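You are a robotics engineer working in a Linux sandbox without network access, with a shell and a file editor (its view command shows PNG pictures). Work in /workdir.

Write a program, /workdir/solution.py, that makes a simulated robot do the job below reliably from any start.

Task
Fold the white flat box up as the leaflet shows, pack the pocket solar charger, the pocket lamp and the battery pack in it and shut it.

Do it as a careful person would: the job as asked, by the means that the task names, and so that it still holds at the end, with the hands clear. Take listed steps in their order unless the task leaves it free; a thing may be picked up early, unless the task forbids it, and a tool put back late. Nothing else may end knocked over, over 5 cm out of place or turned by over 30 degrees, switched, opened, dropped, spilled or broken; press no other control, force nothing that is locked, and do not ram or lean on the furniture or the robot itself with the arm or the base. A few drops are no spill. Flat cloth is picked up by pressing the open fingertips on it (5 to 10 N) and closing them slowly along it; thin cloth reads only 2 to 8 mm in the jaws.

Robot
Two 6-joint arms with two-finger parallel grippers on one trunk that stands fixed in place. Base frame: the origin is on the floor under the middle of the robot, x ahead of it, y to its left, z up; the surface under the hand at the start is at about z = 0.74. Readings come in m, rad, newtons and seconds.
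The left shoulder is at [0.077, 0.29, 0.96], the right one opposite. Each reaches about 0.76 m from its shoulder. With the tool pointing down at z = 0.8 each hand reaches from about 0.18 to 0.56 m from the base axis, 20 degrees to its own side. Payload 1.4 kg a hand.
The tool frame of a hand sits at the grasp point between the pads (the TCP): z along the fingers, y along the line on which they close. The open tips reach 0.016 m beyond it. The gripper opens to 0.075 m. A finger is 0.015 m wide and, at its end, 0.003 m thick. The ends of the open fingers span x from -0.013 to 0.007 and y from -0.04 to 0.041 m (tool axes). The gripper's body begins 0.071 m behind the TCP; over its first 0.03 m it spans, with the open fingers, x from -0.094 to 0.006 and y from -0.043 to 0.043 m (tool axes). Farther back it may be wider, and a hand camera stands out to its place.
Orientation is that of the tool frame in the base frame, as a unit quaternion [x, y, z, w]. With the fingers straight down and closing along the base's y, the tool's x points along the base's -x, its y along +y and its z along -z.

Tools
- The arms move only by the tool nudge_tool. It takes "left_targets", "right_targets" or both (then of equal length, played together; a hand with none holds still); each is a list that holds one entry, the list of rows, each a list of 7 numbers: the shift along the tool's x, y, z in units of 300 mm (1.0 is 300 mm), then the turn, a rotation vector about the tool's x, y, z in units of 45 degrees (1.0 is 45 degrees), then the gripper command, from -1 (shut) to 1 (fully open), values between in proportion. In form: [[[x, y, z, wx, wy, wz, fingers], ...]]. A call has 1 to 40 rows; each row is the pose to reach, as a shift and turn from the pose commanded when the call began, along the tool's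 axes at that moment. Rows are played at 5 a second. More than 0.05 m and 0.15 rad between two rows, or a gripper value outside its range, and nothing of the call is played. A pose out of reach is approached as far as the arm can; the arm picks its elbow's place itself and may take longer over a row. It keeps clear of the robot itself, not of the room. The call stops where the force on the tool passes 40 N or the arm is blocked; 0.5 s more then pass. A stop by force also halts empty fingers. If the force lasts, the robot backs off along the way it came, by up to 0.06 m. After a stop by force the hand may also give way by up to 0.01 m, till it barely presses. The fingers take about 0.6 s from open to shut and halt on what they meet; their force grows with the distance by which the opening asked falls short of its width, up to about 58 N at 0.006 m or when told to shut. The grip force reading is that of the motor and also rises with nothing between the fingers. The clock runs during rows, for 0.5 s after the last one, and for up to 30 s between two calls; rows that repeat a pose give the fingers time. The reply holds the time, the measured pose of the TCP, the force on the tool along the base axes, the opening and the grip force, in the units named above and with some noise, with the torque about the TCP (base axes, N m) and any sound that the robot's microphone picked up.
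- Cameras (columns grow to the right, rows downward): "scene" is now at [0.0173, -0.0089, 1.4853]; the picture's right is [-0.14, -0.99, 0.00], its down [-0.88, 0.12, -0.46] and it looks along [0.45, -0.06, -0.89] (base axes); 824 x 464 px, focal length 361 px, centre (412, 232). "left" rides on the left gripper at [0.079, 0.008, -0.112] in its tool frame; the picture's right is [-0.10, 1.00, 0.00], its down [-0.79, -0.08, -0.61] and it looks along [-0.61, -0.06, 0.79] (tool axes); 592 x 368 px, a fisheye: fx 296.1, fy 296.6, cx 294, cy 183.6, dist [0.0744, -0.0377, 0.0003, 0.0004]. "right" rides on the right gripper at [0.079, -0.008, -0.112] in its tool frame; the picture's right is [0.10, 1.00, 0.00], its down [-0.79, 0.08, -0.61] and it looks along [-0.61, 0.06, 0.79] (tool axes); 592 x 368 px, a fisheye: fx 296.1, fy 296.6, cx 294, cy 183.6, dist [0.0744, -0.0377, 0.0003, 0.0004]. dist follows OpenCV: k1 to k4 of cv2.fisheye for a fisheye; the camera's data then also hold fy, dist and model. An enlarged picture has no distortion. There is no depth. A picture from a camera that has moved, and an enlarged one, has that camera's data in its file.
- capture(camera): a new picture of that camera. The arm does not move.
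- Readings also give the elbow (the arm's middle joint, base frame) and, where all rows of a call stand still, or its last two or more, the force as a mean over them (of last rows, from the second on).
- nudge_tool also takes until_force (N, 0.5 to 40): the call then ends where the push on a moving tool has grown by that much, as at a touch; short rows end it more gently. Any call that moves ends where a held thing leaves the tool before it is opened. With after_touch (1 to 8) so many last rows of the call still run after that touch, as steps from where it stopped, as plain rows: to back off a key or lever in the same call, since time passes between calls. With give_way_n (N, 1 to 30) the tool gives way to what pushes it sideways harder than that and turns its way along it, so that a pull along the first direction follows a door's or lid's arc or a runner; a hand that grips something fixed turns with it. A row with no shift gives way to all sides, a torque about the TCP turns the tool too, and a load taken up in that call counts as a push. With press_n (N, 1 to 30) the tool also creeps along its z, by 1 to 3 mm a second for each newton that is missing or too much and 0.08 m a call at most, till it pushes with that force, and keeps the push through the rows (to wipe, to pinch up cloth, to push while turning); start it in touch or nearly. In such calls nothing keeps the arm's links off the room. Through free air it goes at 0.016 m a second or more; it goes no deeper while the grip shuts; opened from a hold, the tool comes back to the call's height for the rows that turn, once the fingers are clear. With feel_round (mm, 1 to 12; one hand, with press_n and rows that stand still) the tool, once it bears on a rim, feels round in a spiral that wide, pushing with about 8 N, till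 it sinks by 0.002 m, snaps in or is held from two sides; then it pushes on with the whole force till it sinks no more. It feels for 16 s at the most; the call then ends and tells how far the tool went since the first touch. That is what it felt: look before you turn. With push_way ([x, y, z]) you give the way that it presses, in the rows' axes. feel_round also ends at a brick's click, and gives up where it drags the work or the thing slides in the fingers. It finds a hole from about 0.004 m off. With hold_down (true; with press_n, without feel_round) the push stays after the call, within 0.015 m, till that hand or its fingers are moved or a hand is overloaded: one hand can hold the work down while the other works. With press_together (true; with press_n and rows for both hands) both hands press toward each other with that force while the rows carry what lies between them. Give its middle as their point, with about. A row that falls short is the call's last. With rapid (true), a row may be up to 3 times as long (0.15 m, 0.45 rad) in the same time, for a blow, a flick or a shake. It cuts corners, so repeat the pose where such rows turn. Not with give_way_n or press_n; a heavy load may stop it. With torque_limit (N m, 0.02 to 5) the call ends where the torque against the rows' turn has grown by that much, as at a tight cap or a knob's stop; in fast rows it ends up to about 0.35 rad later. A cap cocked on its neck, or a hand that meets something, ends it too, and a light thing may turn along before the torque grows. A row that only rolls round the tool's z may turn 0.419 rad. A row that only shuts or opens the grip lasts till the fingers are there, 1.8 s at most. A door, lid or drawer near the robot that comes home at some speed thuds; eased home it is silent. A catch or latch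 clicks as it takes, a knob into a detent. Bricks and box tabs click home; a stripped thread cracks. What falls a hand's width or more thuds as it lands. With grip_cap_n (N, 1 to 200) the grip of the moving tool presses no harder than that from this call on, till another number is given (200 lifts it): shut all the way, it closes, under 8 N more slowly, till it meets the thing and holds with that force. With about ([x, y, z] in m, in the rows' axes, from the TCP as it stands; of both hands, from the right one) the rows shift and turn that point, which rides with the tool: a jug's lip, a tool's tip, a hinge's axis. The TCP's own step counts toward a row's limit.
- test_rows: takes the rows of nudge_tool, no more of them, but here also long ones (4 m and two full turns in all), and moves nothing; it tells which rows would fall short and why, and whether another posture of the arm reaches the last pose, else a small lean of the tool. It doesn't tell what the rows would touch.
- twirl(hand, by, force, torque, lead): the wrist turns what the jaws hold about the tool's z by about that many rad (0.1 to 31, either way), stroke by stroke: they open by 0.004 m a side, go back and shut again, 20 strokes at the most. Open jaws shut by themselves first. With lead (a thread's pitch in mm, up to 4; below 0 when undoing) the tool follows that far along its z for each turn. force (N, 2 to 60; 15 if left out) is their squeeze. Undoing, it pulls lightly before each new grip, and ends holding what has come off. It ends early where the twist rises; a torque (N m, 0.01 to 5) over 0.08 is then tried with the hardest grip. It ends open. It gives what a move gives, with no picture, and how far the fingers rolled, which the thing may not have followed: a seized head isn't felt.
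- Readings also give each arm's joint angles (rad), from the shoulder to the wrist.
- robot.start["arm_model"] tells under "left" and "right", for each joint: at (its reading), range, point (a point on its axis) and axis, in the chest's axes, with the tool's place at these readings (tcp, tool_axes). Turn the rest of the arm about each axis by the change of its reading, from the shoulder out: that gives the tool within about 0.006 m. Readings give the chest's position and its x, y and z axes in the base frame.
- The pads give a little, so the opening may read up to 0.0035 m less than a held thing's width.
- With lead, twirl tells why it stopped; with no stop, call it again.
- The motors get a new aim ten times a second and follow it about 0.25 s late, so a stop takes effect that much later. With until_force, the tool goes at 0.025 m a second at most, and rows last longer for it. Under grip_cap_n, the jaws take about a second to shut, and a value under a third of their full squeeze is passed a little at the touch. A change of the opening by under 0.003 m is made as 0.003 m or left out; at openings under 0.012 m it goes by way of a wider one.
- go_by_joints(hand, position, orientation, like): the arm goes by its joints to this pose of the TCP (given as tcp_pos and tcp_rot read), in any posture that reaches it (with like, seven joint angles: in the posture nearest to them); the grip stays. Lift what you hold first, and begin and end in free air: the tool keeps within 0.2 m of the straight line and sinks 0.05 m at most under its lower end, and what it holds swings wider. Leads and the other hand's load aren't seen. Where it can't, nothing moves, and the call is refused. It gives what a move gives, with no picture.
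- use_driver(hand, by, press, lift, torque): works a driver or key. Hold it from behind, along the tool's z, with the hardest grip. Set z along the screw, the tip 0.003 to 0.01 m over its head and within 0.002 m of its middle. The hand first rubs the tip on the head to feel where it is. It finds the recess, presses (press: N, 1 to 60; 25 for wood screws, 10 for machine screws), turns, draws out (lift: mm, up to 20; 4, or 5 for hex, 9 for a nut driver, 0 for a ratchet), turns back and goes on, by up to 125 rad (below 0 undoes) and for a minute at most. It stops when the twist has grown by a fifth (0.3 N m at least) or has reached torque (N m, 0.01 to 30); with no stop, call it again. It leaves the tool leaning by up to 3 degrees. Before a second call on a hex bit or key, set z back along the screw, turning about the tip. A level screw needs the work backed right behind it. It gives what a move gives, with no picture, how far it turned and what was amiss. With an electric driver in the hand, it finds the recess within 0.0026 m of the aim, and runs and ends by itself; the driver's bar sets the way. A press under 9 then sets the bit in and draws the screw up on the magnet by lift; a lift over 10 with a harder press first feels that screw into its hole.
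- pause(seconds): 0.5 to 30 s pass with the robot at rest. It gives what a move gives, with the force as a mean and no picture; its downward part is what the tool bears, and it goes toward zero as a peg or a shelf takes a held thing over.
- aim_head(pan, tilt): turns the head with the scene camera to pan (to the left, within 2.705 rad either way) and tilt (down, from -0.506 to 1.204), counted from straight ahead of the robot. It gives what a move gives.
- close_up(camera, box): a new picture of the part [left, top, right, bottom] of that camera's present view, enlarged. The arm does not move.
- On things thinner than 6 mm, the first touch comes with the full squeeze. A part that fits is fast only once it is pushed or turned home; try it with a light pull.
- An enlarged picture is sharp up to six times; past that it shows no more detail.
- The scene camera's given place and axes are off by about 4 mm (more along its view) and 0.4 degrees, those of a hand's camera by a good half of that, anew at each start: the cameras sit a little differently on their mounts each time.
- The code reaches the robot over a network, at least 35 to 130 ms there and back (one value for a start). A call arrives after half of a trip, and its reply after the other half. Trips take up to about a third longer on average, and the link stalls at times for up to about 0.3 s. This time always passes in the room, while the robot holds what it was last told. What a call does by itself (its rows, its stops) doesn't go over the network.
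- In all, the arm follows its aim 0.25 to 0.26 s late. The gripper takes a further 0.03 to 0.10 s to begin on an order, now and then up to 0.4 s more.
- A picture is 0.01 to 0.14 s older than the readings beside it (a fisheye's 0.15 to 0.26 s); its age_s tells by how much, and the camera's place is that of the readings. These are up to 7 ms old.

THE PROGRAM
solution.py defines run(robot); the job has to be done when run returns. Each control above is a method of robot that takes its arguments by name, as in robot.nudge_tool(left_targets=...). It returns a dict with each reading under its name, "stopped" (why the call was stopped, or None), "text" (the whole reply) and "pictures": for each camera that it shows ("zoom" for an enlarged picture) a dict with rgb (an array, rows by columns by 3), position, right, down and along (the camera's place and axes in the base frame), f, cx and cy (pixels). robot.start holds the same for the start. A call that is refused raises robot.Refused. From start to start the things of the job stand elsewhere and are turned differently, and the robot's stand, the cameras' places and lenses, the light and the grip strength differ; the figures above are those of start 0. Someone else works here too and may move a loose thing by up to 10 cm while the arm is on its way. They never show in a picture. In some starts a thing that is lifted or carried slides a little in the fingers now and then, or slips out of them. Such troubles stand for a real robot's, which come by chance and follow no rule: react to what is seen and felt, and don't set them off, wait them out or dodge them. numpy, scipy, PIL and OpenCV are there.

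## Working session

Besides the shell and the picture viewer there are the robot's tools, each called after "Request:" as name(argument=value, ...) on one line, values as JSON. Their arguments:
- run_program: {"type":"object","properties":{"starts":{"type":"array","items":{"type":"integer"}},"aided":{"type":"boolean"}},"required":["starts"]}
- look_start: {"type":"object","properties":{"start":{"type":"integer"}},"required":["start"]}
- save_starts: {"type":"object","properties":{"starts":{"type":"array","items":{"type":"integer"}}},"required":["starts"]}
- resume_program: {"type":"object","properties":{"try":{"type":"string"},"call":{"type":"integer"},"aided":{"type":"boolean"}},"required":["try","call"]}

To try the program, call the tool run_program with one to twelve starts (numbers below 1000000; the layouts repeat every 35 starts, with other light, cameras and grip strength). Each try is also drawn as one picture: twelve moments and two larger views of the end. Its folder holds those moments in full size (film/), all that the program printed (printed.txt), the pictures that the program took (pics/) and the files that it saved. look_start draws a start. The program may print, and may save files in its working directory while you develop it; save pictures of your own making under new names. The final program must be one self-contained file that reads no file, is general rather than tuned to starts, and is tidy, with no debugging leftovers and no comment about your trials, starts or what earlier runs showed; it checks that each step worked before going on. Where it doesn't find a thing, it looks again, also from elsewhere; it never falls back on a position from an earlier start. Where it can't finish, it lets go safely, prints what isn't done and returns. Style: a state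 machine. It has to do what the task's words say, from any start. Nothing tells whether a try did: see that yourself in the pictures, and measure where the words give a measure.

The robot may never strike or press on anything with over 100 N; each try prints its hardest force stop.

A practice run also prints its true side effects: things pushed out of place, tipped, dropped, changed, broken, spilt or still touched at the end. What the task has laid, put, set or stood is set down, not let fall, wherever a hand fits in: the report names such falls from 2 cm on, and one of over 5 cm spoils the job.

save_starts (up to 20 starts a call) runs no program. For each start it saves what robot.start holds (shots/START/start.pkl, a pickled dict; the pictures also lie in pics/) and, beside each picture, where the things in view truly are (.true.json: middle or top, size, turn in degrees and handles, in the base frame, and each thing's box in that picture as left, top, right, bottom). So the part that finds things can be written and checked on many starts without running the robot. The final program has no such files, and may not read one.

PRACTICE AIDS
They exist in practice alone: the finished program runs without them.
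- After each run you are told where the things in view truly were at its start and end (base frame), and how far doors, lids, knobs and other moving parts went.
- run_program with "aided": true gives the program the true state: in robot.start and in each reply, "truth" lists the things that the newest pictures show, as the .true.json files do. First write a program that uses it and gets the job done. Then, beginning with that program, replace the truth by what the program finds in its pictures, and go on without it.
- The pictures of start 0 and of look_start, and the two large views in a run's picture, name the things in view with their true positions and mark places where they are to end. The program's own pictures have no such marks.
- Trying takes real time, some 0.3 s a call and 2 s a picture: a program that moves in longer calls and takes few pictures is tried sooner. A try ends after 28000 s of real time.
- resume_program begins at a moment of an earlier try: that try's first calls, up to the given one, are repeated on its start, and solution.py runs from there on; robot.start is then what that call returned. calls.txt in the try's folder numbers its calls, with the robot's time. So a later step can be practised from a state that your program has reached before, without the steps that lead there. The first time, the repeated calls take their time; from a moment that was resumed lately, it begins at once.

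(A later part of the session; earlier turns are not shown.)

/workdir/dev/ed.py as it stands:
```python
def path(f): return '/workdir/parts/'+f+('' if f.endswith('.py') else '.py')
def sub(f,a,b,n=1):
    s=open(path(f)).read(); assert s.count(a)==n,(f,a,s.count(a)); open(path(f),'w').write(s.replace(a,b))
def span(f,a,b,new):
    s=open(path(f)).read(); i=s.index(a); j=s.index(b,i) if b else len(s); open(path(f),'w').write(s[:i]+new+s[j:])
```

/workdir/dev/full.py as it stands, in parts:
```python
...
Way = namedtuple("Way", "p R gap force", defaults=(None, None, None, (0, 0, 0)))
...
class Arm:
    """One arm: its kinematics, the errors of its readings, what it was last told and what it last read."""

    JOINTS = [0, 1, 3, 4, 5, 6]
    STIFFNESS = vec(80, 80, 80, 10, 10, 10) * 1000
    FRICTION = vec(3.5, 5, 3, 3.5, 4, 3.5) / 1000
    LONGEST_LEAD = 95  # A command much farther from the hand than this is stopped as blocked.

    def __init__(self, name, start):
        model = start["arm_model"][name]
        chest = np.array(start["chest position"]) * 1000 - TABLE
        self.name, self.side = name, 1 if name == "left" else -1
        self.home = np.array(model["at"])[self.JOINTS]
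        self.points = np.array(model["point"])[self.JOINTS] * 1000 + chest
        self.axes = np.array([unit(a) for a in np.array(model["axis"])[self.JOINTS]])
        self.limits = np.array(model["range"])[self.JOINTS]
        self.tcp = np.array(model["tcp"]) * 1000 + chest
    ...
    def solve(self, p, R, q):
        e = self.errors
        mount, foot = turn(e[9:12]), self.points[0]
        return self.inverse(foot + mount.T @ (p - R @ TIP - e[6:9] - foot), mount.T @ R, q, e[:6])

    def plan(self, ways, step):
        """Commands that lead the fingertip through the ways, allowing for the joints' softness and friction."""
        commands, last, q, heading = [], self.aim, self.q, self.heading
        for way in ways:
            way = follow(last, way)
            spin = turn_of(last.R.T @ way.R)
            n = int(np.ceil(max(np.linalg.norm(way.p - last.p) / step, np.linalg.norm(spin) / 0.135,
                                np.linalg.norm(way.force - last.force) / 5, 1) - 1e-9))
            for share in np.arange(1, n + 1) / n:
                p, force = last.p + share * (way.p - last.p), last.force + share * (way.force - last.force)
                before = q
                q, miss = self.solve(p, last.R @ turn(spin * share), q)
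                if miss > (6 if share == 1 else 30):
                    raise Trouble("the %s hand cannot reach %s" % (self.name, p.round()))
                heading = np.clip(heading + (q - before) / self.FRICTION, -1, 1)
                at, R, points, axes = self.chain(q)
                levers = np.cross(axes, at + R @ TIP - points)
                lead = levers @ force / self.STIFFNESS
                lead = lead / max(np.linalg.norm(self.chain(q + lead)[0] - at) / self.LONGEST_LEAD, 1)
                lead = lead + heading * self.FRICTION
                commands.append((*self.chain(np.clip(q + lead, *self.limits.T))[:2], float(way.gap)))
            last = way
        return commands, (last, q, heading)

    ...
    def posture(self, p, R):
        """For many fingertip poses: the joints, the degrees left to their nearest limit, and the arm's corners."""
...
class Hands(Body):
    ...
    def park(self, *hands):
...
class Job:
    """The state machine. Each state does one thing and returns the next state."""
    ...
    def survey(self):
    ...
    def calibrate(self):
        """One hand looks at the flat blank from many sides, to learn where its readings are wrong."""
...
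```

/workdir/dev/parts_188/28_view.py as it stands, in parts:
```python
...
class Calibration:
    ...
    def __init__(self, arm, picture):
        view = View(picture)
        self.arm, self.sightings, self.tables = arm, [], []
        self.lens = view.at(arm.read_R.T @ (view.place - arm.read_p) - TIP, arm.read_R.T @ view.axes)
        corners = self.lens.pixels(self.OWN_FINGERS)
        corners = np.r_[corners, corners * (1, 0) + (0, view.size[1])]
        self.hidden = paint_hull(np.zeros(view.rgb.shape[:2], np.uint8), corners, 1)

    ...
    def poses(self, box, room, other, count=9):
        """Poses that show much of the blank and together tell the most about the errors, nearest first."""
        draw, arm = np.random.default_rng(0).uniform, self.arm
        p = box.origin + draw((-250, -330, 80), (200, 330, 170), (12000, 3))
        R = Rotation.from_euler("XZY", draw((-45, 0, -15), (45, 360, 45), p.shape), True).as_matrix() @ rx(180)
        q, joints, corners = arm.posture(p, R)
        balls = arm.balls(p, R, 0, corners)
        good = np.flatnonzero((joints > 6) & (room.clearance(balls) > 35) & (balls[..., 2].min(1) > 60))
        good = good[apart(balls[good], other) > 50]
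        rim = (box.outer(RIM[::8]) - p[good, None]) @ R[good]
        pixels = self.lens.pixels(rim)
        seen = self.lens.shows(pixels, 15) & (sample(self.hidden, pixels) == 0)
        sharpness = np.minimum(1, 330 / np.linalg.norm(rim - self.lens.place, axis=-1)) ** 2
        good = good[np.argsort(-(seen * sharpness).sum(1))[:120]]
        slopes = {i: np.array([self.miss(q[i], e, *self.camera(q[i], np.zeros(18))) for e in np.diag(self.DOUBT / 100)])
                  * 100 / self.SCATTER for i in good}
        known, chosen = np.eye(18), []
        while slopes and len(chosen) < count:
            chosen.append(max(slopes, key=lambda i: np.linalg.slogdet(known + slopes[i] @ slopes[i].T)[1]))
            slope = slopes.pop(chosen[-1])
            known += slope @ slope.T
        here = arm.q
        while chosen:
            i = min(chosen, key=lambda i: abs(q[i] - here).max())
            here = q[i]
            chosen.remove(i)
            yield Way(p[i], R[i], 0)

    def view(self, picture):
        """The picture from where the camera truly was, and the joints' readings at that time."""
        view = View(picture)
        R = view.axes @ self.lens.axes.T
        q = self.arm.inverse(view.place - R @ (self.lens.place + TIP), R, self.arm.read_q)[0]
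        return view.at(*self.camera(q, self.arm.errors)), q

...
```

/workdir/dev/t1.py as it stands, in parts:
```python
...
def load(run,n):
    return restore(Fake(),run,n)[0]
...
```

```bash
cd /workdir; cp solution.py dev/solution_190.py; cp -r parts dev/parts_190; cat dev/dj.py | head -90; cat dev/fullrun.sh
cat > solution.py <<'EOF'
import sys; sys.path.insert(0,'/workdir/dev')
import pickle, traceback
from solution_190 import *
import solution_190 as S
def run(robot):
    j=Job(robot)
    plan=Arm.plan
    n=[0]
    def p(self, ways, step):
        try:
            return plan(self, ways, step)
        except Trouble as t:
            n[0]+=1
            pickle.dump((self.__dict__, ways, step), open('fail%d.pkl'%n[0],'wb'))
            print(t, np.round(np.degrees(self.errors[:6]),1), self.errors[6:9].round(1), np.degrees(self.errors[9:12]).round(1))
            raise
    Arm.plan=p
    j.survey()
    for i in range(2):
        try:
            j.calibrate()
        except Trouble as t:
            print('T',t)
            try: j.hands.park()
            except Trouble as t: print('T2', t)
            return
EOF
```

```text
"""the job with logging and checkpoints; truth is only printed"""
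from hz import *
import full,time,traceback
from p1 import tf,TN
from p3 import LONG
BACK={v:k for k,v in LONG.items()}
class Rec:
    def __init__(s,robot,start=None): s.r=robot; s.start=start or robot.start; s.Refused=robot.Refused; s.n=0; s.truth={}; s.clock=0; s.log=[]; s.f=open('trace.txt','w'); s.note(robot.start)
    def note(s,r):
        for t in r.get('truth') or []: s.truth[t['name'].replace('white flat box ','')]=t
        s.clock=r.get('clock',s.clock)
    def say(s,*a): print(*a,file=s.f,flush=True)
    def __getattr__(s,name):
        def f(**kw):
            r=getattr(s.r,name)(**kw); s.n+=1; s.note(r)
            if s.n<30: s.log.append((name,kw,r))
            if r.get('stopped'): s.say('   STOP',s.n,r['stopped'][:90])
            for l in r['text'].split('\n'):
                if any(k in l.lower() for k in('heard','out of reach')): s.say('   TEXT',s.n,l[:160])
            return r
        return f
def instrument(j,r):
    H,E=j.hands,j.eyes; f=lambda v:'(%.0f %.0f %.0f)'%tuple(v); r.last={}; r.bias=r.__dict__.get('bias')
    def tang(): return {SHORT[k]:t['now'] for k,t in r.truth.items() if k in SHORT}
    def off():
        if 'white flat box' not in r.truth or E.box is None or r.bias is None: return ''
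        t=r.truth['white flat box']; p=tf(t)+r.bias; d=E.box.inner(p*(1,1,0)); dy=wrap(p[2]-E.box.pose[2])
        return '' if abs(d).max()<2.5 and abs(dy)<1 and not t['tilt'] else 'box(%.0f %.0f %.0f|%s)'%(d[0],d[1],dy,t['tilt'])
    def play(beats,w,check=None):
        for i,b in enumerate(beats):
            n=r.n
            try: Hands.play(H,[b],w,check if b.settle else None)
            finally:
                if b.settle: check=None
                a=tang(); ch=' '.join('%s %.0f'%(k,v) for k,v in a.items() if abs(v-r.last.get(k,0))>2); r.last.update({k:v for k,v in a.items() if abs(v-r.last.get(k,0))>2})
                if r.n>n: r.say('  %d #%d'%(i,r.n),' '.join('%s%s F%s w%.1f'%(h[0],f(E.box.inner(a.tip()[0])),f(a.push@E.box.axes),a.width) for h,a in H.arms.items() if not a.parked),ch,off())
            if r.__dict__.get('fails') and r.fails[0]==i: r.fails.pop(0); raise Trouble('injected')
    H.play=play
    agree=Sight.agreement
    def agreement(s,pose,angles):
        v=agree(s,pose,angles); r.say('  agree #%d %.2f'%(r.n,v)); return v
    Sight.agreement=agreement
    ci=E.confirm_item
    def confirm_item(n,c):
        fr=ci(n,c); r.say('  confirm',n,fr.pose-E.items[n].pose); return fr
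    E.confirm_item=confirm_item
    def wrap_state(name):
        g=getattr(j,name)
        def state():
            tag=''
            if name=='haul': tag='H%s(%.0f,%.0f,%.0f)'%(j.task.worker[0],*j.path[-1])
            if name in('shift','drag'): tag='%s%s%d:%s(%.0f,%.0f)'%(name[0].upper(),j.task.worker[0],j.task.grip.slant(),j.item[0],*j.target.pose[:2])
            if name in('fold','pack'): tag='%s/%s%.0f'%(''.join(w[0] for w in j.step.name.split()[-2:] if w!='the'),j.task.worker[0],j.planner.ease(j.task,E.box.pose)[0])
            if tag:
                r.tags=r.__dict__.get('tags',[])+[name+(j.item if name in('shift','drag') else '' if name=='haul' else j.step.name)]
                if len(r.tags)>7 and len(set(r.tags[-(8 if name in('shift','pack') else 5):]))==1: print('LOOP'); return None
                r.say('==',tag,'#%d t%.0f'%(r.n,r.clock),E.box.pose,j.step.tasks(j.planner).index(j.task) if name=='fold' else ''); print(tag,end=' ')
            if name=='choose': ck(j,r)
            if name=='recover': r.say('== recover #%d'%r.n)
            free=(j.expected[1] or ['back wall','lid','flap']) if j.expected else []
            try: nxt=g()
            except Trouble as e: r.say('TROUBLE #%d'%r.n,e); print('#%d'%r.n,end=' '); raise
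            if name=='survey':
                if r.truth: r.bias=E.box.pose-tf(r.truth['white flat box'])
                pickle.dump((r.start,r.log),open('log.pkl','wb'))
            if name=='calibrate': r.say('cal',[(len(c.sightings),np.degrees(c.arm.errors[:6]),c.arm.errors[6:9],'%.2f'%np.sqrt(np.mean(c.misses(c.arm.errors/c.DOUBT)[18:]**2))) for c in j.calibrations.values() if c.sightings])
            if name=='inspect':
                a=tang(); txt=' '.join('%s%.0f'%(BACK[k],E.angles[k])+('/%.0f'%a[BACK[k]] if BACK[k] in a and abs(a[BACK[k]]-E.angles[k])>4 else '') for k in free)
                r.say('  seen #%d'%r.n,E.box.pose,txt,off(),*['%s%s'%(n[0],f(E.box.inner(fr.origin)+up(wrap(2*(fr.pose[2]-E.box.pose[2]))/2))) for n,fr in E.items.items() if E.in_tray(fr)])
                if txt: print('[%s]'%txt,end=' ')
            return nxt
        state.__name__=name; setattr(j,name,state)
    for n in 'survey calibrate inspect choose fold haul shift pack recover'.split(): wrap_state(n)
def ck(j,r):
    os.makedirs('ck',exist_ok=True); E={k:v for k,v in j.eyes.__dict__.items() if k not in('hands','room','confirm_item')}
    if not os.path.exists('ck/room.pkl'): pickle.dump((r.start,j.eyes.room),open('ck/room.pkl','wb'))
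    pickle.dump((j.hands.arms,j.calibrations,E,len(j.stages),r.truth,r.bias),open('ck/%d.pkl'%r.n,'wb'))
def restore(robot,run,n):
    d='/workdir/runs/%s/ck/'%run; start,room=pickle.load(open(d+'room.pkl','rb')); arms,cal,E,ns,truth,bias=pickle.load(open(d+'%d.pkl'%n,'rb'))
    r=Rec(robot,start); r.n=n
    if 'white flat box' in r.truth and abs(tf(r.truth['white flat box'])-tf(truth['white flat box'])).max()>15: raise RuntimeError('replay diverged')
    r.truth={**truth,**r.truth}; r.bias=bias; j=Job(r); j.hands.arms=arms; j.calibrations=cal; j.eyes.__dict__.update(E); j.hands.room=j.eyes.room=room
    j.planner=Planner(arms,j.eyes); j.stages=j.stages[-max(ns+(int(run[:3])<185),3):]; j.uncalibrated=[]
    for st in j.stages[-3]: st.laid=j.eyes.in_tray(j.eyes.items[st.item])
    return j,r
def go(j,r):
    instrument(j,r)
    try: j.run()
    except Exception: traceback.print_exc(limit=-4); raise
    finally: print('t%.0f'%r.clock)
#!/bin/bash
cd /workdir; python3 dev/build.py; printf "import sys; sys.path.insert(0,'/workdir/dev')\nfrom dj import *\n" > solution.py; python3 -c "import solution; print(solution.run)"; date
```

Request:
run_program(starts=[324,325], aided=true)

```text
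start 324: the program ran to its end; ended at 75 s after 50 calls; force stops 0; side effects: none; picture: runs/191_start324/film.png
truly, at the start (base frame, m): white flat box middle [0.536, -0.249, 0.741], turned 138.0 degrees; pocket solar charger middle [0.377, -0.073, 0.748], turned 75.0 degrees; white flat box inside top [0.535, -0.25, 0.743], turned 138.0 degrees; pocket lamp middle [0.569, 0.028, 0.749], turned 121.0 degrees; battery pack middle [0.676, 0.02, 0.749], turned 105.0 degrees; white flat box right back ear middle [0.395, -0.227, 0.741], turned to 0.0 degrees (shut 90.0, open 0.0); white flat box right lid wing middle [0.351, -0.292, 0.741], turned to 0.0 degrees (shut 90.0, open 0.0); white flat box right side middle [0.448, -0.169, 0.741], turned to 0.0 degrees (shut 90.0, open 0.0); white flat box back wall middle [0.483, -0.308, 0.741], turned to -0.0 degrees (shut 90.0, open 0.0); white flat box lid middle [0.433, -0.362, 0.741], turned to -0.0 degrees (shut 90.0, open 0.0); white flat box right front ear middle [0.503, -0.108, 0.741], turned to -0.0 degrees (shut 90.0, open 0.0); white flat box lid flap middle [0.386, -0.414, 0.741], turned to 0.0 degrees (shut 90.0, open 0.0); white flat box front wall middle [0.589, -0.19, 0.741], turned to -0.0 degrees (shut 90.0, open 0.0); white flat box wall top middle [0.607, -0.171, 0.741], turned to -0.0 degrees (shut 90.0, open 0.0); white flat box left lid wing middle [0.511, -0.437, 0.741], turned to 0.0 degrees (shut 90.0, open 0.0); white flat box inner wall middle [0.624, -0.152, 0.741], turned to -0.0 degrees (shut 90.0, open 0.0)
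truly, at the end (base frame, m): white flat box middle [0.536, -0.249, 0.741], turned 138.0 degrees; pocket solar charger middle [0.377, -0.073, 0.748], turned 75.0 degrees; white flat box inside top [0.535, -0.25, 0.743], turned 138.0 degrees; pocket lamp middle [0.569, 0.028, 0.749], turned 121.0 degrees; battery pack middle [0.676, 0.02, 0.749], turned 105.0 degrees; white flat box lid flap middle [0.386, -0.414, 0.741], turned to 0.0 degrees (shut 90.0, open 0.0); white flat box right lid wing middle [0.351, -0.292, 0.741], turned to 0.0 degrees (shut 90.0, open 0.0); white flat box lid middle [0.433, -0.362, 0.741], turned to -0.0 degrees (shut 90.0, open 0.0); white flat box left lid wing middle [0.511, -0.437, 0.741], turned to 0.0 degrees (shut 90.0, open 0.0); white flat box back wall middle [0.483, -0.308, 0.741], turned to -0.0 degrees (shut 90.0, open 0.0); white flat box right back ear middle [0.395, -0.227, 0.741], turned to 0.0 degrees (shut 90.0, open 0.0); white flat box left back ear middle [0.571, -0.387, 0.741], turned to 0.0 degrees (shut 90.0, open 0.0); white flat box right side middle [0.448, -0.169, 0.741], turned to 0.0 degrees (shut 90.0, open 0.0); white flat box left side middle [0.624, -0.329, 0.741], turned to 0.0 degrees (shut 90.0, open 0.0)
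truly, parts that move: white flat box right back ear turns from 90 (shut) to 0 (open) degrees: 0 at the start, 0 to 0 on the way, 0 at the end; white flat box right lid wing turns from 90 (shut) to 0 (open) degrees: 0 at the start, 0 to 0 on the way, 0 at the end; white flat box right side turns from 90 (shut) to 0 (open) degrees: 0 at the start, 0 to 0 on the way, 0 at the end; white flat box back wall turns from 90 (shut) to 0 (open) degrees: -0 at the start, -0 to -0 on the way, -0 at the end; white flat box lid turns from 90 (shut) to 0 (open) degrees: -0 at the start, -0 to -0 on the way, -0 at the end; white flat box right front ear turns from 90 (shut) to 0 (open) degrees: -0 at the start, -0 to -0 on the way, -0 at the end; white flat box lid flap turns from 90 (shut) to 0 (open) degrees: 0 at the start, 0 to 0 on the way, 0 at the end; white flat box front wall turns from 90 (shut) to 0 (open) degrees: -0 at the start, -0 to -0 on the way, -0 at the end
the right hand cannot reach [ 463. -364.   96.] [-0.1 -0.2  0.5 -4.6 -1.1 -3.3] [-19.4   7.1  -0.7] [-0.1 -0.3 -0.1]
T the right hand cannot reach [ 463. -364.   96.]

start 325: the program ran to its end; ended at 40 s after 22 calls; force stops 0; side effects: none; picture: runs/191_start325/film.png
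truly, at the start (base frame, m): white flat box middle [0.401, -0.139, 0.741], turned 122.0 degrees; pocket solar charger middle [0.273, 0.037, 0.748], turned -132.0 degrees; white flat box inside top [0.4, -0.14, 0.743], turned 122.0 degrees; pocket lamp middle [0.422, 0.102, 0.749], turned 75.0 degrees; battery pack middle [0.606, 0.047, 0.749], turned -133.0 degrees; white flat box back wall middle [0.334, -0.181, 0.741], turned to -0.0 degrees (shut 90.0, open 0.0); white flat box lid middle [0.271, -0.219, 0.741], turned to -0.0 degrees (shut 90.0, open 0.0); white flat box left back ear middle [0.396, -0.282, 0.741], turned to 0.0 degrees (shut 90.0, open 0.0); white flat box left side middle [0.464, -0.241, 0.741], turned to 0.0 degrees (shut 90.0, open 0.0); white flat box left lid wing middle [0.325, -0.313, 0.741], turned to 0.0 degrees (shut 90.0, open 0.0); white flat box right back ear middle [0.272, -0.079, 0.741], turned to 0.0 degrees (shut 90.0, open 0.0); white flat box front wall middle [0.469, -0.098, 0.741], turned to -0.0 degrees (shut 90.0, open 0.0); white flat box right side middle [0.339, -0.038, 0.741], turned to 0.0 degrees (shut 90.0, open 0.0); white flat box right lid wing middle [0.212, -0.129, 0.741], turned to 0.0 degrees (shut 90.0, open 0.0); white flat box lid flap middle [0.211, -0.256, 0.741], turned to 0.0 degrees (shut 90.0, open 0.0); white flat box wall top middle [0.491, -0.084, 0.741], turned to -0.0 degrees (shut 90.0, open 0.0)
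truly, at the end (base frame, m): white flat box middle [0.401, -0.139, 0.741], turned 122.0 degrees; pocket solar charger middle [0.273, 0.037, 0.748], turned -132.0 degrees; white flat box inside top [0.4, -0.14, 0.743], turned 122.0 degrees; pocket lamp middle [0.422, 0.102, 0.749], turned 75.0 degrees; battery pack middle [0.606, 0.047, 0.749], turned -133.0 degrees; white flat box left lid wing middle [0.325, -0.313, 0.741], turned to 0.0 degrees (shut 90.0, open 0.0); white flat box lid flap middle [0.211, -0.256, 0.741], turned to 0.0 degrees (shut 90.0, open 0.0); white flat box left back ear middle [0.396, -0.282, 0.741], turned to 0.0 degrees (shut 90.0, open 0.0); white flat box lid middle [0.271, -0.219, 0.741], turned to -0.0 degrees (shut 90.0, open 0.0); white flat box back wall middle [0.334, -0.181, 0.741], turned to -0.0 degrees (shut 90.0, open 0.0); white flat box left side middle [0.464, -0.241, 0.741], turned to 0.0 degrees (shut 90.0, open 0.0); white flat box right lid wing middle [0.212, -0.129, 0.741], turned to 0.0 degrees (shut 90.0, open 0.0); box leaflet middle [0.632, -0.535, 0.873], turned -85.0 degrees; red plug middle [0.277, -0.832, 0.746], turned 0.0 degrees; white flat box right back ear middle [0.272, -0.079, 0.741], turned to 0.0 degrees (shut 90.0, open 0.0); white flat box left front ear middle [0.533, -0.198, 0.741], turned to -0.0 degrees (shut 90.0, open 0.0)
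truly, parts that move: white flat box back wall turns from 90 (shut) to 0 (open) degrees: -0 at the start, -0 to -0 on the way, -0 at the end; white flat box lid turns from 90 (shut) to 0 (open) degrees: -0 at the start, -0 to -0 on the way, -0 at the end; white flat box left back ear turns from 90 (shut) to 0 (open) degrees: 0 at the start, 0 to 0 on the way, 0 at the end; white flat box left side turns from 90 (shut) to 0 (open) degrees: 0 at the start, 0 to 0 on the way, 0 at the end; white flat box left lid wing turns from 90 (shut) to 0 (open) degrees: 0 at the start, 0 to 0 on the way, 0 at the end; white flat box right back ear turns from 90 (shut) to 0 (open) degrees: 0 at the start, 0 to 0 on the way, 0 at the end; white flat box front wall turns from 90 (shut) to 0 (open) degrees: -0 at the start, -0 to -0 on the way, -0 at the end; white flat box right side turns from 90 (shut) to 0 (open) degrees: 0 at the start, 0 to 0 on the way, 0 at the end
the left hand cannot reach [536.  82. 116.] [-0.2  0.3  0.2 -3.5 -0.7  3.4] [-21.    4.7  -1.1] [-0.2 -0.2  0.2]
T the left hand cannot reach [536.  82. 116.]
```

```bash
cd /workdir; cp dev/solution_190.py solution.py; cat > dev/t2.py <<'EOF'
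import sys,pickle; sys.path.insert(0,'/workdir/dev')
from solution_190 import *
np.set_printoptions(precision=1,suppress=True,linewidth=200)
for run in ('191_start324','191_start325'):
    d,ways,step=pickle.load(open('/workdir/runs/%s/fail1.pkl'%run,'rb'))
    a=Arm.__new__(Arm); a.__dict__.update(d)
    print(run,np.degrees(a.limits.T)); print('q',np.degrees(a.q), a.aim.p)
    q=a.q
    for w in ways:
        qq,room,_=a.posture(w.p,w.R); q,miss=a.solve(w.p,w.R,q)
        print(w.p,np.degrees(qq),room.round(1),np.degrees(q),round(miss,1))
EOF
python3 dev/t2.py; sed -n 1,400p parts/30_plan.py
```

```text
191_start324 [[-148.  -88.    2.  -88.    2. -118.]
 [ 173.  118.  175.   88.  178.  118.]]
q [-40.9  37.  110.1  65.1  28.4 -98.6] [ 342.9 -367.7   81.2]
[ 342.9 -367.7  110. ] [-41.   32.6 108.9  70.6  28.3 -98.7] 17.4 [-40.8  32.9 108.8  70.5  28.4 -98.5] 0.0
[ 359.  -373.1  109.9] [-39.   35.3 102.8  73.1  30.1 -99.4] 14.9 [-38.8  35.6 102.7  73.   30.2 -99.2] 0.0
[ 375.1 -376.2  108. ] [-36.8  38.3  96.6  75.5  32.  -99.9] 12.5 [-36.7  38.6  96.5  75.4  32.1 -99.7] 0.0
[ 391.  -377.7  106.2] [ -34.6   41.3   90.4   77.8   33.9 -100.3] 10.2 [ -34.5   41.6   90.3   77.8   33.9 -100.2] 0.0
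[ 406.6 -377.8  104.2] [ -32.5   44.3   84.2   80.2   35.7 -100.8] 7.8 [ -32.3   44.7   84.1   80.1   35.8 -100.7] 0.0
[ 421.7 -376.4  102.2] [ -30.3   47.3   78.    82.5   37.6 -101.3] 5.5 [ -30.2   47.7   77.9   82.5   37.7 -101.2] 0.0
[ 436.2 -373.5  100.1] [ -28.1   50.3   71.9   84.9   39.5 -101.8] 3.1 [ -28.    50.7   71.7   84.9   39.6 -101.7] 0.0
[ 449.9 -369.2   98. ] [ -26.    53.3   65.7   87.2   41.4 -102.3] 0.8 [ -25.8   53.7   65.5   87.3   41.4 -102.2] 0.0
[ 462.8 -363.7   95.7] [ -23.8   56.3   59.5   89.6   43.3 -102.8] -1.6 [ -23.7   56.7   59.3   88.    43.3 -102.7] 8.6
[ 474.5 -355.8   91.1] [ -21.5   59.8   53.2   92.    45.2 -103.2] -4.0 [ -21.4   60.2   52.8   88.    45.2 -103.2] 22.1
[ 474.5 -355.8   91.1] [ -21.5   59.8   53.2   92.    45.2 -103.2] -4.0 [ -21.4   60.2   52.8   88.    45.2 -103.2] 22.1
191_start325 [[-148.  -88.    2.  -88.    2. -118.]
 [ 173.  118.  175.   88.  178.  118.]]
q [  13.8   68.4   35.1   74.9   38.8 -112.5] [547.4  62.7  98.7]
[535.8  82.1 115.5] [   9.1   79.5   13.6   94.2   27.7 -108.5] -10.0 [   9.4   78.6   15.6   88.    27.9 -108.3] 24.4


# ---------------------------------------------------------------------------------------------------- the planning

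def solid(points, radii=0):
    """Balls as rows of x, y, z and radius."""
    return np.c_[points, np.broadcast_to(radii, len(points))]


class Task:
    """A skill given to one hand, with the poses that stand for it when places are compared."""

    def __init__(self, beats, worker, grip=None):
        self.beats, self.worker, self.grip, self.failures = beats, worker, grip, 0
        self.hands = (worker, OTHER[worker])
        self.poses, self.pairs = ([], []), set()
        last, index = [Way(), Way()], [None, None]
        for beat in beats:
            for i in range(max(map(len, beat.ways))):
                for role, ways in enumerate(beat.ways):
                    if i < len(ways):
                        last[role] = follow(last[role], ways[i])
                        index[role] = self.keep(role, last[role])
                if None not in index:
                    self.pairs.add(tuple(index))
            if beat.leave:
                index[0 if beat.ways[0] else 1] = None
        self.balls = np.concatenate([solid(Arm.hand(*way[:3]), Arm.RADII[:Arm.HAND]) for way in sum(self.poses, [])])

    def keep(self, role, way):
        for i, known in enumerate(self.poses[role]):
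            if np.linalg.norm(known.p - way.p) < 14 and np.trace(known.R.T @ way.R) > 1 + 2 * cosd(7):
                if np.linalg.norm(way.force) > np.linalg.norm(known.force):
                    self.poses[role][i] = known._replace(force=way.force)
                return i
        self.poses[role].append(way)
        return len(self.poses[role]) - 1

    def gap_to(self, places, points):
        """For many places: the least room between the hands and some points."""
        return (KDTree(points).query(placed(np.atleast_2d(places), self.balls[:, :3]))[0] - self.balls[:, 3]).min(1)

    def low_balls(self, frame):
        low = self.balls[self.balls[:, 2] - self.balls[:, 3] < 26]
        return solid(frame.outer(low[:, :3]), low[:, 3])

    def ease(self, arms, room, places, least=0):
        """For many places: the degrees left to the joints' limits, or less where room is short. Rough under least."""
        ease, alive, spin = np.full(len(places), 20.0), np.arange(len(places)), spins(places)

        def tip(way):
            return spin[alive] @ way.p + places[alive] * (1, 1, 0), spin[alive] @ way.R

        def joints(role, way):
            return arms[self.hands[role]].posture(*tip(way))[1]

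        def figure(role, way):
            arm, pose = arms[self.hands[role]], tip(way)
            return arm.balls(*pose, way.gap, arm.posture(*pose)[2])

        def elbow_room(role, way):
            balls = figure(role, way)
            space = room.clearance(balls, np.linalg.norm(way.force))
            if way.force[2] < -2.5:
                space = np.minimum(space, lookup(room.inside, balls[:, :2]).min(1) - 3)
            return space / 2

        def between_arms(a, b):
            return apart(figure(0, self.poses[0][a]), figure(1, self.poses[1][b])) / 2 - 3

        everyone = [(role, way) for role in (0, 1) for way in self.poses[role]]
        for test, cases in ((joints, [case for k in range(4) for case in everyone[k::4]]), (elbow_room, everyone),
                            (between_arms, self.pairs)):
            for case in cases:
                if len(alive):
                    ease[alive] = np.minimum(ease[alive], test(*case))
                    alive = alive[ease[alive] > least]
        return ease - 4 * self.failures


def tasks_of(skills):
    return [Task(beats, hand) for beats in skills for hand in HANDS]


def grip_tasks(grips):
    return [Task(grip.take + grip.let, hand, grip) for grip in grips for hand in HANDS]


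@functools.lru_cache(None)
def lifts(name, tilts=(0, 15, 30), headings=(0, 180), skews=(None,)):
    return grip_tasks([item_grip(ITEMS[name].size, *how) for how in itertools.product(tilts, headings, skews)])


def box_grips(angles):
    """The ways to hold the box in its present shape. A raised lid is in the way of all."""
    if angles["back wall"] > 55:
        return []
    standing = [side for side, name in SIDES.items() if angles[name + " side"] > 68]
    flat = [side for side, name in SIDES.items() if angles[name + " side"] < 14]
    return side_grips(standing) + ear_grips(flat) + (front_grips() if angles["front wall"] > 80 else [])


def grid(*axes):
    return np.stack(np.meshgrid(*axes, indexing="ij"), -1).astype(float)


def swept(shapes, balls=()):
    """The distance of each cell of the plan from some outlines and balls."""
    mask = empty_plan()
    for shape in shapes:
        paint_hull(mask, cells(shape), 1)
    for ball in balls:
        cv2.circle(mask, tuple(np.int32(cells(ball[:3]).round()).tolist()), int(round(ball[3] / CELL)), 1, -1)
    return distance_from(mask)


class Planner:
    """Chooses skills, places for the box with the hauls that lead there, and places for things in the way."""

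    ENOUGH, GOOD = 1.5, 5
    TAKE, STEP_SERVED, THING_IN_THE_WAY = 9, 22, 25
    SHIFT_GRIPS = (((0, 15, 30, -15, 42), (0, 180)), ((36, 46, 53), (0, 180), (0, -14, 14)),
                   ((46, 53), (0, 180), (-27, 27)), ((36, 44, 50, 52, 54), (90, 270), (0, -2, 2)))

    def __init__(self, arms, eyes):
        self.arms, self.eyes, self.room = arms, eyes, eyes.room
        self.stuck, self.cornered = set(), False

    def ease(self, task, places, least=0):
        return task.ease(self.arms, self.room, np.atleast_2d(places), least)

    def best_ease(self, tasks, places):
        ease = np.zeros(len(places))
        for task in tasks:
            poor = np.flatnonzero(ease < 2 * self.GOOD)
            if len(poor):
                ease[poor] = np.maximum(ease[poor], self.ease(task, places[poor], self.GOOD - 2))
        return ease

    def things(self):
        """The outlines of the things that still lie on the table."""
        return {name: frame.outer(block(ITEMS[name].size)) for name, frame in self.eyes.items.items()
                if not self.eyes.in_tray(frame) and not self.eyes.on_lid(frame)}

    def touched(self, task, frame):
        return [name for name, points in self.things().items() if task.gap_to(frame.pose, points)[0] < 5]

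    def pick(self, tasks, frame):
        """The best of some tasks at one place, or None. A box that can no longer be hauled leaves little choice."""
        least = self.ENOUGH if box_grips(self.eyes.angles) else -15
        rated = [(ease, self.touched(task, frame), task) for task in tasks
                 for ease in self.ease(task, frame.pose, least) if ease > least]
        rated = [(min(ease, 14) + ease / 10 - 7 * len(names), task) for ease, names, task in rated
                 if self.stuck.isdisjoint(names)]
        return max(rated, key=lambda r: r[0])[1] if rated else None

    def margins(self, places):
        """How far the box keeps from other things and from the platform, and its middle from the table's edge."""
        points = placed(places, footprint(self.eyes.angles))
        middle = placed(places, [(u, v, 0) for u in (-20, 95) for v in (-55, 55)])
        return np.stack([self.room.distance(points).min(1) - 16, points[..., 0].min(1) - 175,
                         lookup(self.room.inside, middle).min(1) - 15], -1)

    def crowding(self, places, margin, names=ITEMS):
        """How many of some things lie within a margin of the box."""
        middle = Frame(450, -200, 0)
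        near = swept([middle.outer(outline) for outline in outlines(self.eyes.angles).values()]) < margin
        count, spin = np.zeros(len(places)), spins(places)
        for points in [points for name, points in self.things().items() if name in names]:
            count += lookup(near, middle.outer((points[::2] - (places * (1, 1, 0))[:, None]) @ spin)).any(1)
        return count

    def haul_costs(self, mesh, start, grips):
        """Seconds to each place of a mesh, and the way back from it. Layer 0 is the box let go, the others held."""
        places, size = mesh.reshape(-1, 3), mesh[..., 0].size
        margins = self.margins(places)
        allowed = np.flatnonzero((margins >= np.minimum(margins[start] - 3, 0)).all(1))
        toll, index = np.zeros(size), np.arange(size).reshape(mesh.shape[:3])
        toll[allowed] = (3 * self.crowding(places[allowed], 10) + 40 * self.crowding(places[allowed], 10, self.stuck)
                         - np.minimum(margins[allowed], 0).sum(1) / 10)
        edges = [([start], [start], [1])]
        for layer, task in enumerate(grips, 1):
            ease = np.zeros(size)
            ease[allowed] = self.ease(task, places[allowed])
            held = np.flatnonzero(ease > self.ENOUGH)
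            strain = np.maximum(2 * self.GOOD - ease, 0)
            if not len(held):
                continue
            touches = task.gap_to(places[held], np.concatenate([[up(-99)], *self.things().values()])) < 5
            cost = self.TAKE + strain[held] + self.THING_IN_THE_WAY * touches + max(task.grip.slant() - 30, 0)
            edges.append((held, held + layer * size, cost))
            for shift in list(itertools.product((-1, 0, 1), repeat=3))[:13]:
                beside = np.roll(index, shift, (0, 1, 2)).ravel()[held]
                ok = (ease[beside] > self.ENOUGH) & (abs(places[beside] - places[held])[:, :2].max(1) < 21)
                a, b = held[ok], beside[ok]
                cost = np.linalg.norm(vec(0.2, 0.2, 0.35) * shift) + (toll + strain / 10)[[a, b]].mean(0)
                edges.append((a + layer * size, b + layer * size, cost))
        a, b, cost = map(np.concatenate, zip(*edges))
        graph = sparse.csr_matrix((cost, (a, b)), shape=[size * (len(grips) + 1)] * 2)
        cost, back = dijkstra(graph, directed=False, indices=start, return_predecessors=True)
        return cost[:size] - np.minimum(margins, 0).sum(1), back

    def hauls(self, stages):
        """Hauls to a place that serves the first stage, and as many of the next as pays. Gives them and the tasks.

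        A stage is a list of steps in free order, and a step a list of tasks to choose from.
        """
        pose, grips = self.eyes.box.pose, grip_tasks(box_grips(self.eyes.angles))
        mesh = grid(np.arange(220, 640, 20) + (pose[0] + 10) % 20 - 10,
                    np.arange(-460, 260, 20) + (pose[1] + 10) % 20 - 10,
                    np.arange(-180, 180, 10) + (pose[2] + 180) % 10)
        places = mesh.reshape(-1, 3)
        start = np.linalg.norm(places - pose, axis=1).argmin()
        cost, back = self.haul_costs(mesh, start, grips)
        cost[start] = np.inf
        alive = np.flatnonzero(np.isfinite(cost))
        for margin, names in ((30, ITEMS), (30, self.stuck), (70, self.stuck), (110, self.stuck), (150, self.stuck)):
            cost[alive] += self.THING_IN_THE_WAY * self.crowding(places[alive], margin, names)
        worth = np.full(len(places), -np.inf)
        for k, stage in enumerate(stages):
            eases = np.array([self.best_ease(tasks, places[alive]) for tasks in stage])
            served = eases > self.GOOD - 2
            gain = (served * (self.STEP_SERVED / len(stage) ** 0.5 - 2.5 * np.maximum(2 * self.GOOD - eases, 0))).sum(0)
            worth[alive] = worth[alive] + gain if k else np.where(served.any(0), gain - cost[alive], -np.inf)
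            alive = alive[served.all(0)]
            if not len(alive):
                break
        if not np.isfinite(worth.max()):
            self.cornered = True
            raise Trouble("no place for the box is within reach")
        nodes = [worth.argmax()]
        while nodes[0] != start:
            nodes.insert(0, back[nodes[0]])
        legs = [(grips[layer - 1], places[np.array(list(leg)) % len(places)])
                for layer, leg in itertools.groupby(nodes, lambda node: node // len(places)) if layer]
        end = Frame(*places[nodes[-1]])
        return legs, [task for stage in stages[:2] for tasks in stage for task in [self.pick(tasks, end)] if task]

    def sweep(self, legs, tasks, frame):
        """The distance of each cell from what some hauls, and then some tasks, pass over."""
        frames = [frame] + [Frame(*pose) for _, path in legs for pose in fine_path(path)]
        balls = [task.low_balls(Frame(*path[end])) for task, path in legs for end in (0, -1)]
        balls += [task.low_balls(frames[-1]) for task in tasks]
        shapes = [f.outer(outline) for f in frames for outline in outlines(self.eyes.angles).values()]
        return swept(shapes, np.concatenate(balls) if balls else ())

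    def in_the_way(self, legs, tasks):
        """The things that the first of some hauls, or else the first of some tasks, would touch."""
        there = self.sweep([], [], self.eyes.box)
        if not legs:
            return (self.touched(tasks[0], self.eyes.box)
                    + [name for name, points in self.things().items() if lookup(there, points).min() == 0]
                    + [name for name, frame in self.eyes.items.items() if self.eyes.on_lid(frame)])
        task, path = legs[0]
        passed, end = self.sweep(legs[:1], [], self.eyes.box), self.sweep([], [], Frame(*path[-1]))
        return [name for name, points in self.things().items()
                if lookup(passed, points).min() < min(9, lookup(there, points).min() - 2)
                or lookup(end, points).min() < 15 or name in self.touched(task, self.eyes.box)]

    def clutter(self, name):
        """Points on the other things and on the box's raised panels."""
        card = self.eyes.box.outer(footprint(self.eyes.angles))
        return np.concatenate([card[card[:, 2] > 8]] + [frame.outer(block(ITEMS[other].size))
                                                        for other, frame in self.eyes.items.items() if other != name])

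    def takes(self, name, tasks):
        """Those of some grips that can take a thing where it lies, each with its ease."""
        frame, clutter = self.eyes.items[name], self.clutter(name)
        rated = [(min(self.ease(task, frame.pose)[0], 2 * task.gap_to(frame.pose, clutter)[0] + 8), task)
                 for task in tasks]
        return [(ease, task) for ease, task in rated if ease >= self.ENOUGH]

    def far_things(self):
        """The things that lie where neither hand could lift them."""
        return [name for name in self.things()
                if all(self.ease(task, self.eyes.items[name].pose)[0] < self.ENOUGH + 1 for task in lifts(name))]

    def freedom(self, name, places):
        """For many places: the room to spare for a thing that is to lie on the table, in view and clear of all else."""
        others = swept([self.eyes.box.outer(o) for o in outlines(self.eyes.angles).values()]
                       + [points for n, points in self.things().items() if n != name])
        points = placed(places, block(ITEMS[name].size))
        return np.min([lookup(self.room.inside, points) - 26, lookup(self.room.in_view, points) - 12,
                       self.room.distance(points) - 25, lookup(others, points) - 24], 0).min(1)

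    def handiness(self, name, places):
        """For many places: the ease with which a thing would be lifted there."""
        handy, clutter = np.zeros(len(places)), self.clutter(name)
        for task in lifts(name):
            ease = self.ease(task, places) - task.grip.slant() / 10
            better = np.flatnonzero(ease > np.minimum(handy, 8) + 0.5)
            better = better[task.gap_to(places[better], clutter) > 6] if len(better) else better
            handy[better] = ease[better]
        return handy

    def places_aside(self, name, keep_clear):
        """Handy places on the table where a thing would be out of the way, and what each is worth."""
        places = grid(np.arange(220, 700, 20), np.arange(-640, 340, 20), np.arange(-180, 180, 30)).reshape(-1, 3)
        places = places[self.freedom(name, places) > 0]
        clear = lookup(keep_clear, placed(places, block(ITEMS[name].size))).min(1)
        handy = self.handiness(name, places)
        far = np.linalg.norm(places[:, :2] - self.eyes.items[name].pose[:2], axis=1)
        worth = (np.minimum(clear, 60) + 5 * np.minimum(handy, 8) - far / 20
                 + np.minimum(np.linalg.norm(places[:, :2] - (420, -40), axis=1), 400) / 5)
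        usable = (handy > 2) & (clear > 16)
        return places[usable], worth[usable]

    def shift(self, name, legs, tasks):
        """A grip and a better place for a thing, or None. Where the table has no room it rides on the hauled lid."""
        box, clutter = self.eyes.box, self.clutter(name)
        choices = [self.places_aside(name, self.sweep(legs, tasks, box))]
        if legs and name in self.things():
            seat = box.outer((115, 1.25 * ITEMS[name].slot, 0))
            choices.append((seat + vec(up(0), up(180)) + up(box.pose[2]), 0))
        for (places, worth), grips in itertools.product(choices, self.SHIFT_GRIPS):
            takes, ratings = self.takes(name, lifts(name, *grips)) if len(places) else [], []
            for ease, task in takes:
                ease = np.minimum(self.ease(task, places), ease)
                possible = (ease > self.ENOUGH) & (task.gap_to(places, clutter) > 3)
                ratings.append(np.where(possible, worth + 3 * np.minimum(ease, 8) - task.grip.slant() / 3, -np.inf))
            if np.isfinite(ratings).any():
                take, place = np.unravel_index(np.argmax(ratings), np.shape(ratings))
                return takes[take][1], Frame(*places[place])
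        self.stuck.add(name)


def fine_path(path):
    """The poses of a haul, with its corners rounded and at most five degrees between them."""
    path = np.c_[path[:, :2], np.degrees(np.unwrap(np.radians(path[:, 2])))]
    middles = (path[:-1] + path[1:]) / 2
    corners = (middles[:-1] + 2 * path[1:-1] + middles[1:]) / 4
    return np.array([path[0], *(pose for pair in zip(middles, [*corners, path[-1]]) for pose in pair)])
```

```bash
cd /workdir/dev; cat > t0.py <<'EOF'
from ed import *
sub('28_view','''        self.arm, self.sightings, self.tables = arm, [], []
''','''        self.arm, self.sightings, self.tables, self.dice = arm, [], [], np.random.default_rng(0)
''')
sub('28_view','''        """Poses that show much of the blank and together tell the most about the errors, nearest first."""
        draw, arm = np.random.default_rng(0).uniform, self.arm
''','''        """Poses that show much of the blank and together tell the most about the errors, nearest first.

        What is learnt on the way may put a pose out of reach. Another then takes its place.
        """
        draw, arm = self.dice.uniform, self.arm
''')
span('28_view','''        known, chosen = np.eye(18), []
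''','''    def view(self, picture):''','''        news, taken, planned = {i: slope @ slope.T for i, slope in slopes.items()}, [], []
        while len(taken) < count:
            usable = [i for i in good[arm.posture(p[good], R[good])[1] > 3] if i not in taken]
            planned = [i for i in planned if i in usable]
            while len(planned) < min(count - len(taken), len(usable)):
                known = np.eye(18) + sum(news[i] for i in taken + planned)
                planned.append(max(set(usable) - set(planned), key=lambda i: np.linalg.slogdet(known + news[i])[1]))
            if not planned:
                return
            taken.append(min(planned, key=lambda i: abs(q[i] - arm.q).max()))
            yield Way(p[taken[-1]], R[taken[-1]], 0)

''')
sub('10_base','''                if miss > (6 if share == 1 else 30):
''','''                if miss > (6 if share == 1 and p[2] < self.FREE_AIR else 30):
''')
sub('10_base','''    LONGEST_LEAD = 95  # A command much farther from the hand than this is stopped as blocked.
''','''    LONGEST_LEAD = 95  # A command much farther from the hand than this is stopped as blocked.
    FREE_AIR = 88  # From this height on, a way need only be followed roughly.
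''')
EOF
cat ed.py; python3 t0.py; cd ..; sed -n '/def poses/,/def view/p' parts/28_view.py; grep -n "ITEMS = " -A6 parts/15_box.py; grep -n "def confirm_item" -A40 parts/40_see.py; ls runs/190_start348/pics | tail -90 | grep png | tr '\n' ' '
```

```text
def path(f): return '/workdir/parts/'+f+('' if f.endswith('.py') else '.py')
def sub(f,a,b,n=1):
    s=open(path(f)).read(); assert s.count(a)==n,(f,a,s.count(a)); open(path(f),'w').write(s.replace(a,b))
def span(f,a,b,new):
    s=open(path(f)).read(); i=s.index(a); j=s.index(b,i) if b else len(s); open(path(f),'w').write(s[:i]+new+s[j:])
    def poses(self, box, room, other, count=9):
        """Poses that show much of the blank and together tell the most about the errors, nearest first.

        What is learnt on the way may put a pose out of reach. Another then takes its place.
        """
        draw, arm = self.dice.uniform, self.arm
        p = box.origin + draw((-250, -330, 80), (200, 330, 170), (12000, 3))
        R = Rotation.from_euler("XZY", draw((-45, 0, -15), (45, 360, 45), p.shape), True).as_matrix() @ rx(180)
        q, joints, corners = arm.posture(p, R)
        balls = arm.balls(p, R, 0, corners)
        good = np.flatnonzero((joints > 6) & (room.clearance(balls) > 35) & (balls[..., 2].min(1) > 60))
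        good = good[apart(balls[good], other) > 50]
        rim = (box.outer(RIM[::8]) - p[good, None]) @ R[good]
        pixels = self.lens.pixels(rim)
        seen = self.lens.shows(pixels, 15) & (sample(self.hidden, pixels) == 0)
        sharpness = np.minimum(1, 330 / np.linalg.norm(rim - self.lens.place, axis=-1)) ** 2
        good = good[np.argsort(-(seen * sharpness).sum(1))[:120]]
        slopes = {i: np.array([self.miss(q[i], e, *self.camera(q[i], np.zeros(18))) for e in np.diag(self.DOUBT / 100)])
                  * 100 / self.SCATTER for i in good}
        news, taken, planned = {i: slope @ slope.T for i, slope in slopes.items()}, [], []
        while len(taken) < count:
            usable = [i for i in good[arm.posture(p[good], R[good])[1] > 3] if i not in taken]
            planned = [i for i in planned if i in usable]
            while len(planned) < min(count - len(taken), len(usable)):
                known = np.eye(18) + sum(news[i] for i in taken + planned)
                planned.append(max(set(usable) - set(planned), key=lambda i: np.linalg.slogdet(known + news[i])[1]))
            if not planned:
                return
            taken.append(min(planned, key=lambda i: abs(q[i] - arm.q).max()))
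            yield Way(p[taken[-1]], R[taken[-1]], 0)

    def view(self, picture):
73:ITEMS = {"solar charger": Item((70, 48, 16), (0, 1, 0), 0.07, -51),
74-         "lamp": Item((70, 34, 18), (1, 1, 0), 0.45, 5),
75-         "battery pack": Item((69, 38, 19), (0, 0, 1), 0.3, 56)}
76-
77-
78-def block(size, margin=0):
79-    """Points around the foot and the top of a thing that lies on the table."""
314:    def confirm_item(self, name, calibration):
315-        """With a hand over a thing, see through that hand's camera just where it lies."""
316-        hand, frame = calibration.arm.name, self.items[name]
317-        view, _ = calibration.view(self.hands.call("capture", camera=hand)["pictures"][hand])
318-        seen, fit = max(item_candidates(view, np.median(calibration.tables, 0), 0, name, frame),
319-                        key=lambda found: found[1], default=(frame, 0))
320-        turned = fit > 0.85 and abs(seen.pose[2] - frame.pose[2]) > 15
321-        if fit < 0.6 or np.linalg.norm(seen.origin - frame.origin) > 16 or turned:
322-            self.doubt(name, frame)
323-            return frame
324-        return seen if fit > 0.85 else frame
295_zoom.png 296_zoom.png 302_zoom.png 308_zoom.png 309_zoom.png 314_zoom.png 337_zoom.png 338_zoom.png 343_zoom.png 378_zoom.png 379_zoom.png 384_zoom.png 400_zoom.png 401_zoom.png 407_left.png 417_zoom.png 418_zoom.png 423_zoom.png 429_zoom.png 430_zoom.png 435_zoom.png 451_zoom.png 452_zoom.png 457_zoom.png 473_zoom.png 474_zoom.png 479_right.png 483_zoom.png 485_zoom.png 490_right.png 497_zoom.png 501_zoom.png 502_zoom.png 507_right.png 514_zoom.png 519_zoom.png 520_zoom.png 525_zoom.png 530_zoom.png 535_zoom.png 541_zoom.png 546_zoom.png 551_zoom.png 556_zoom.png 562_zoom.png 
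```

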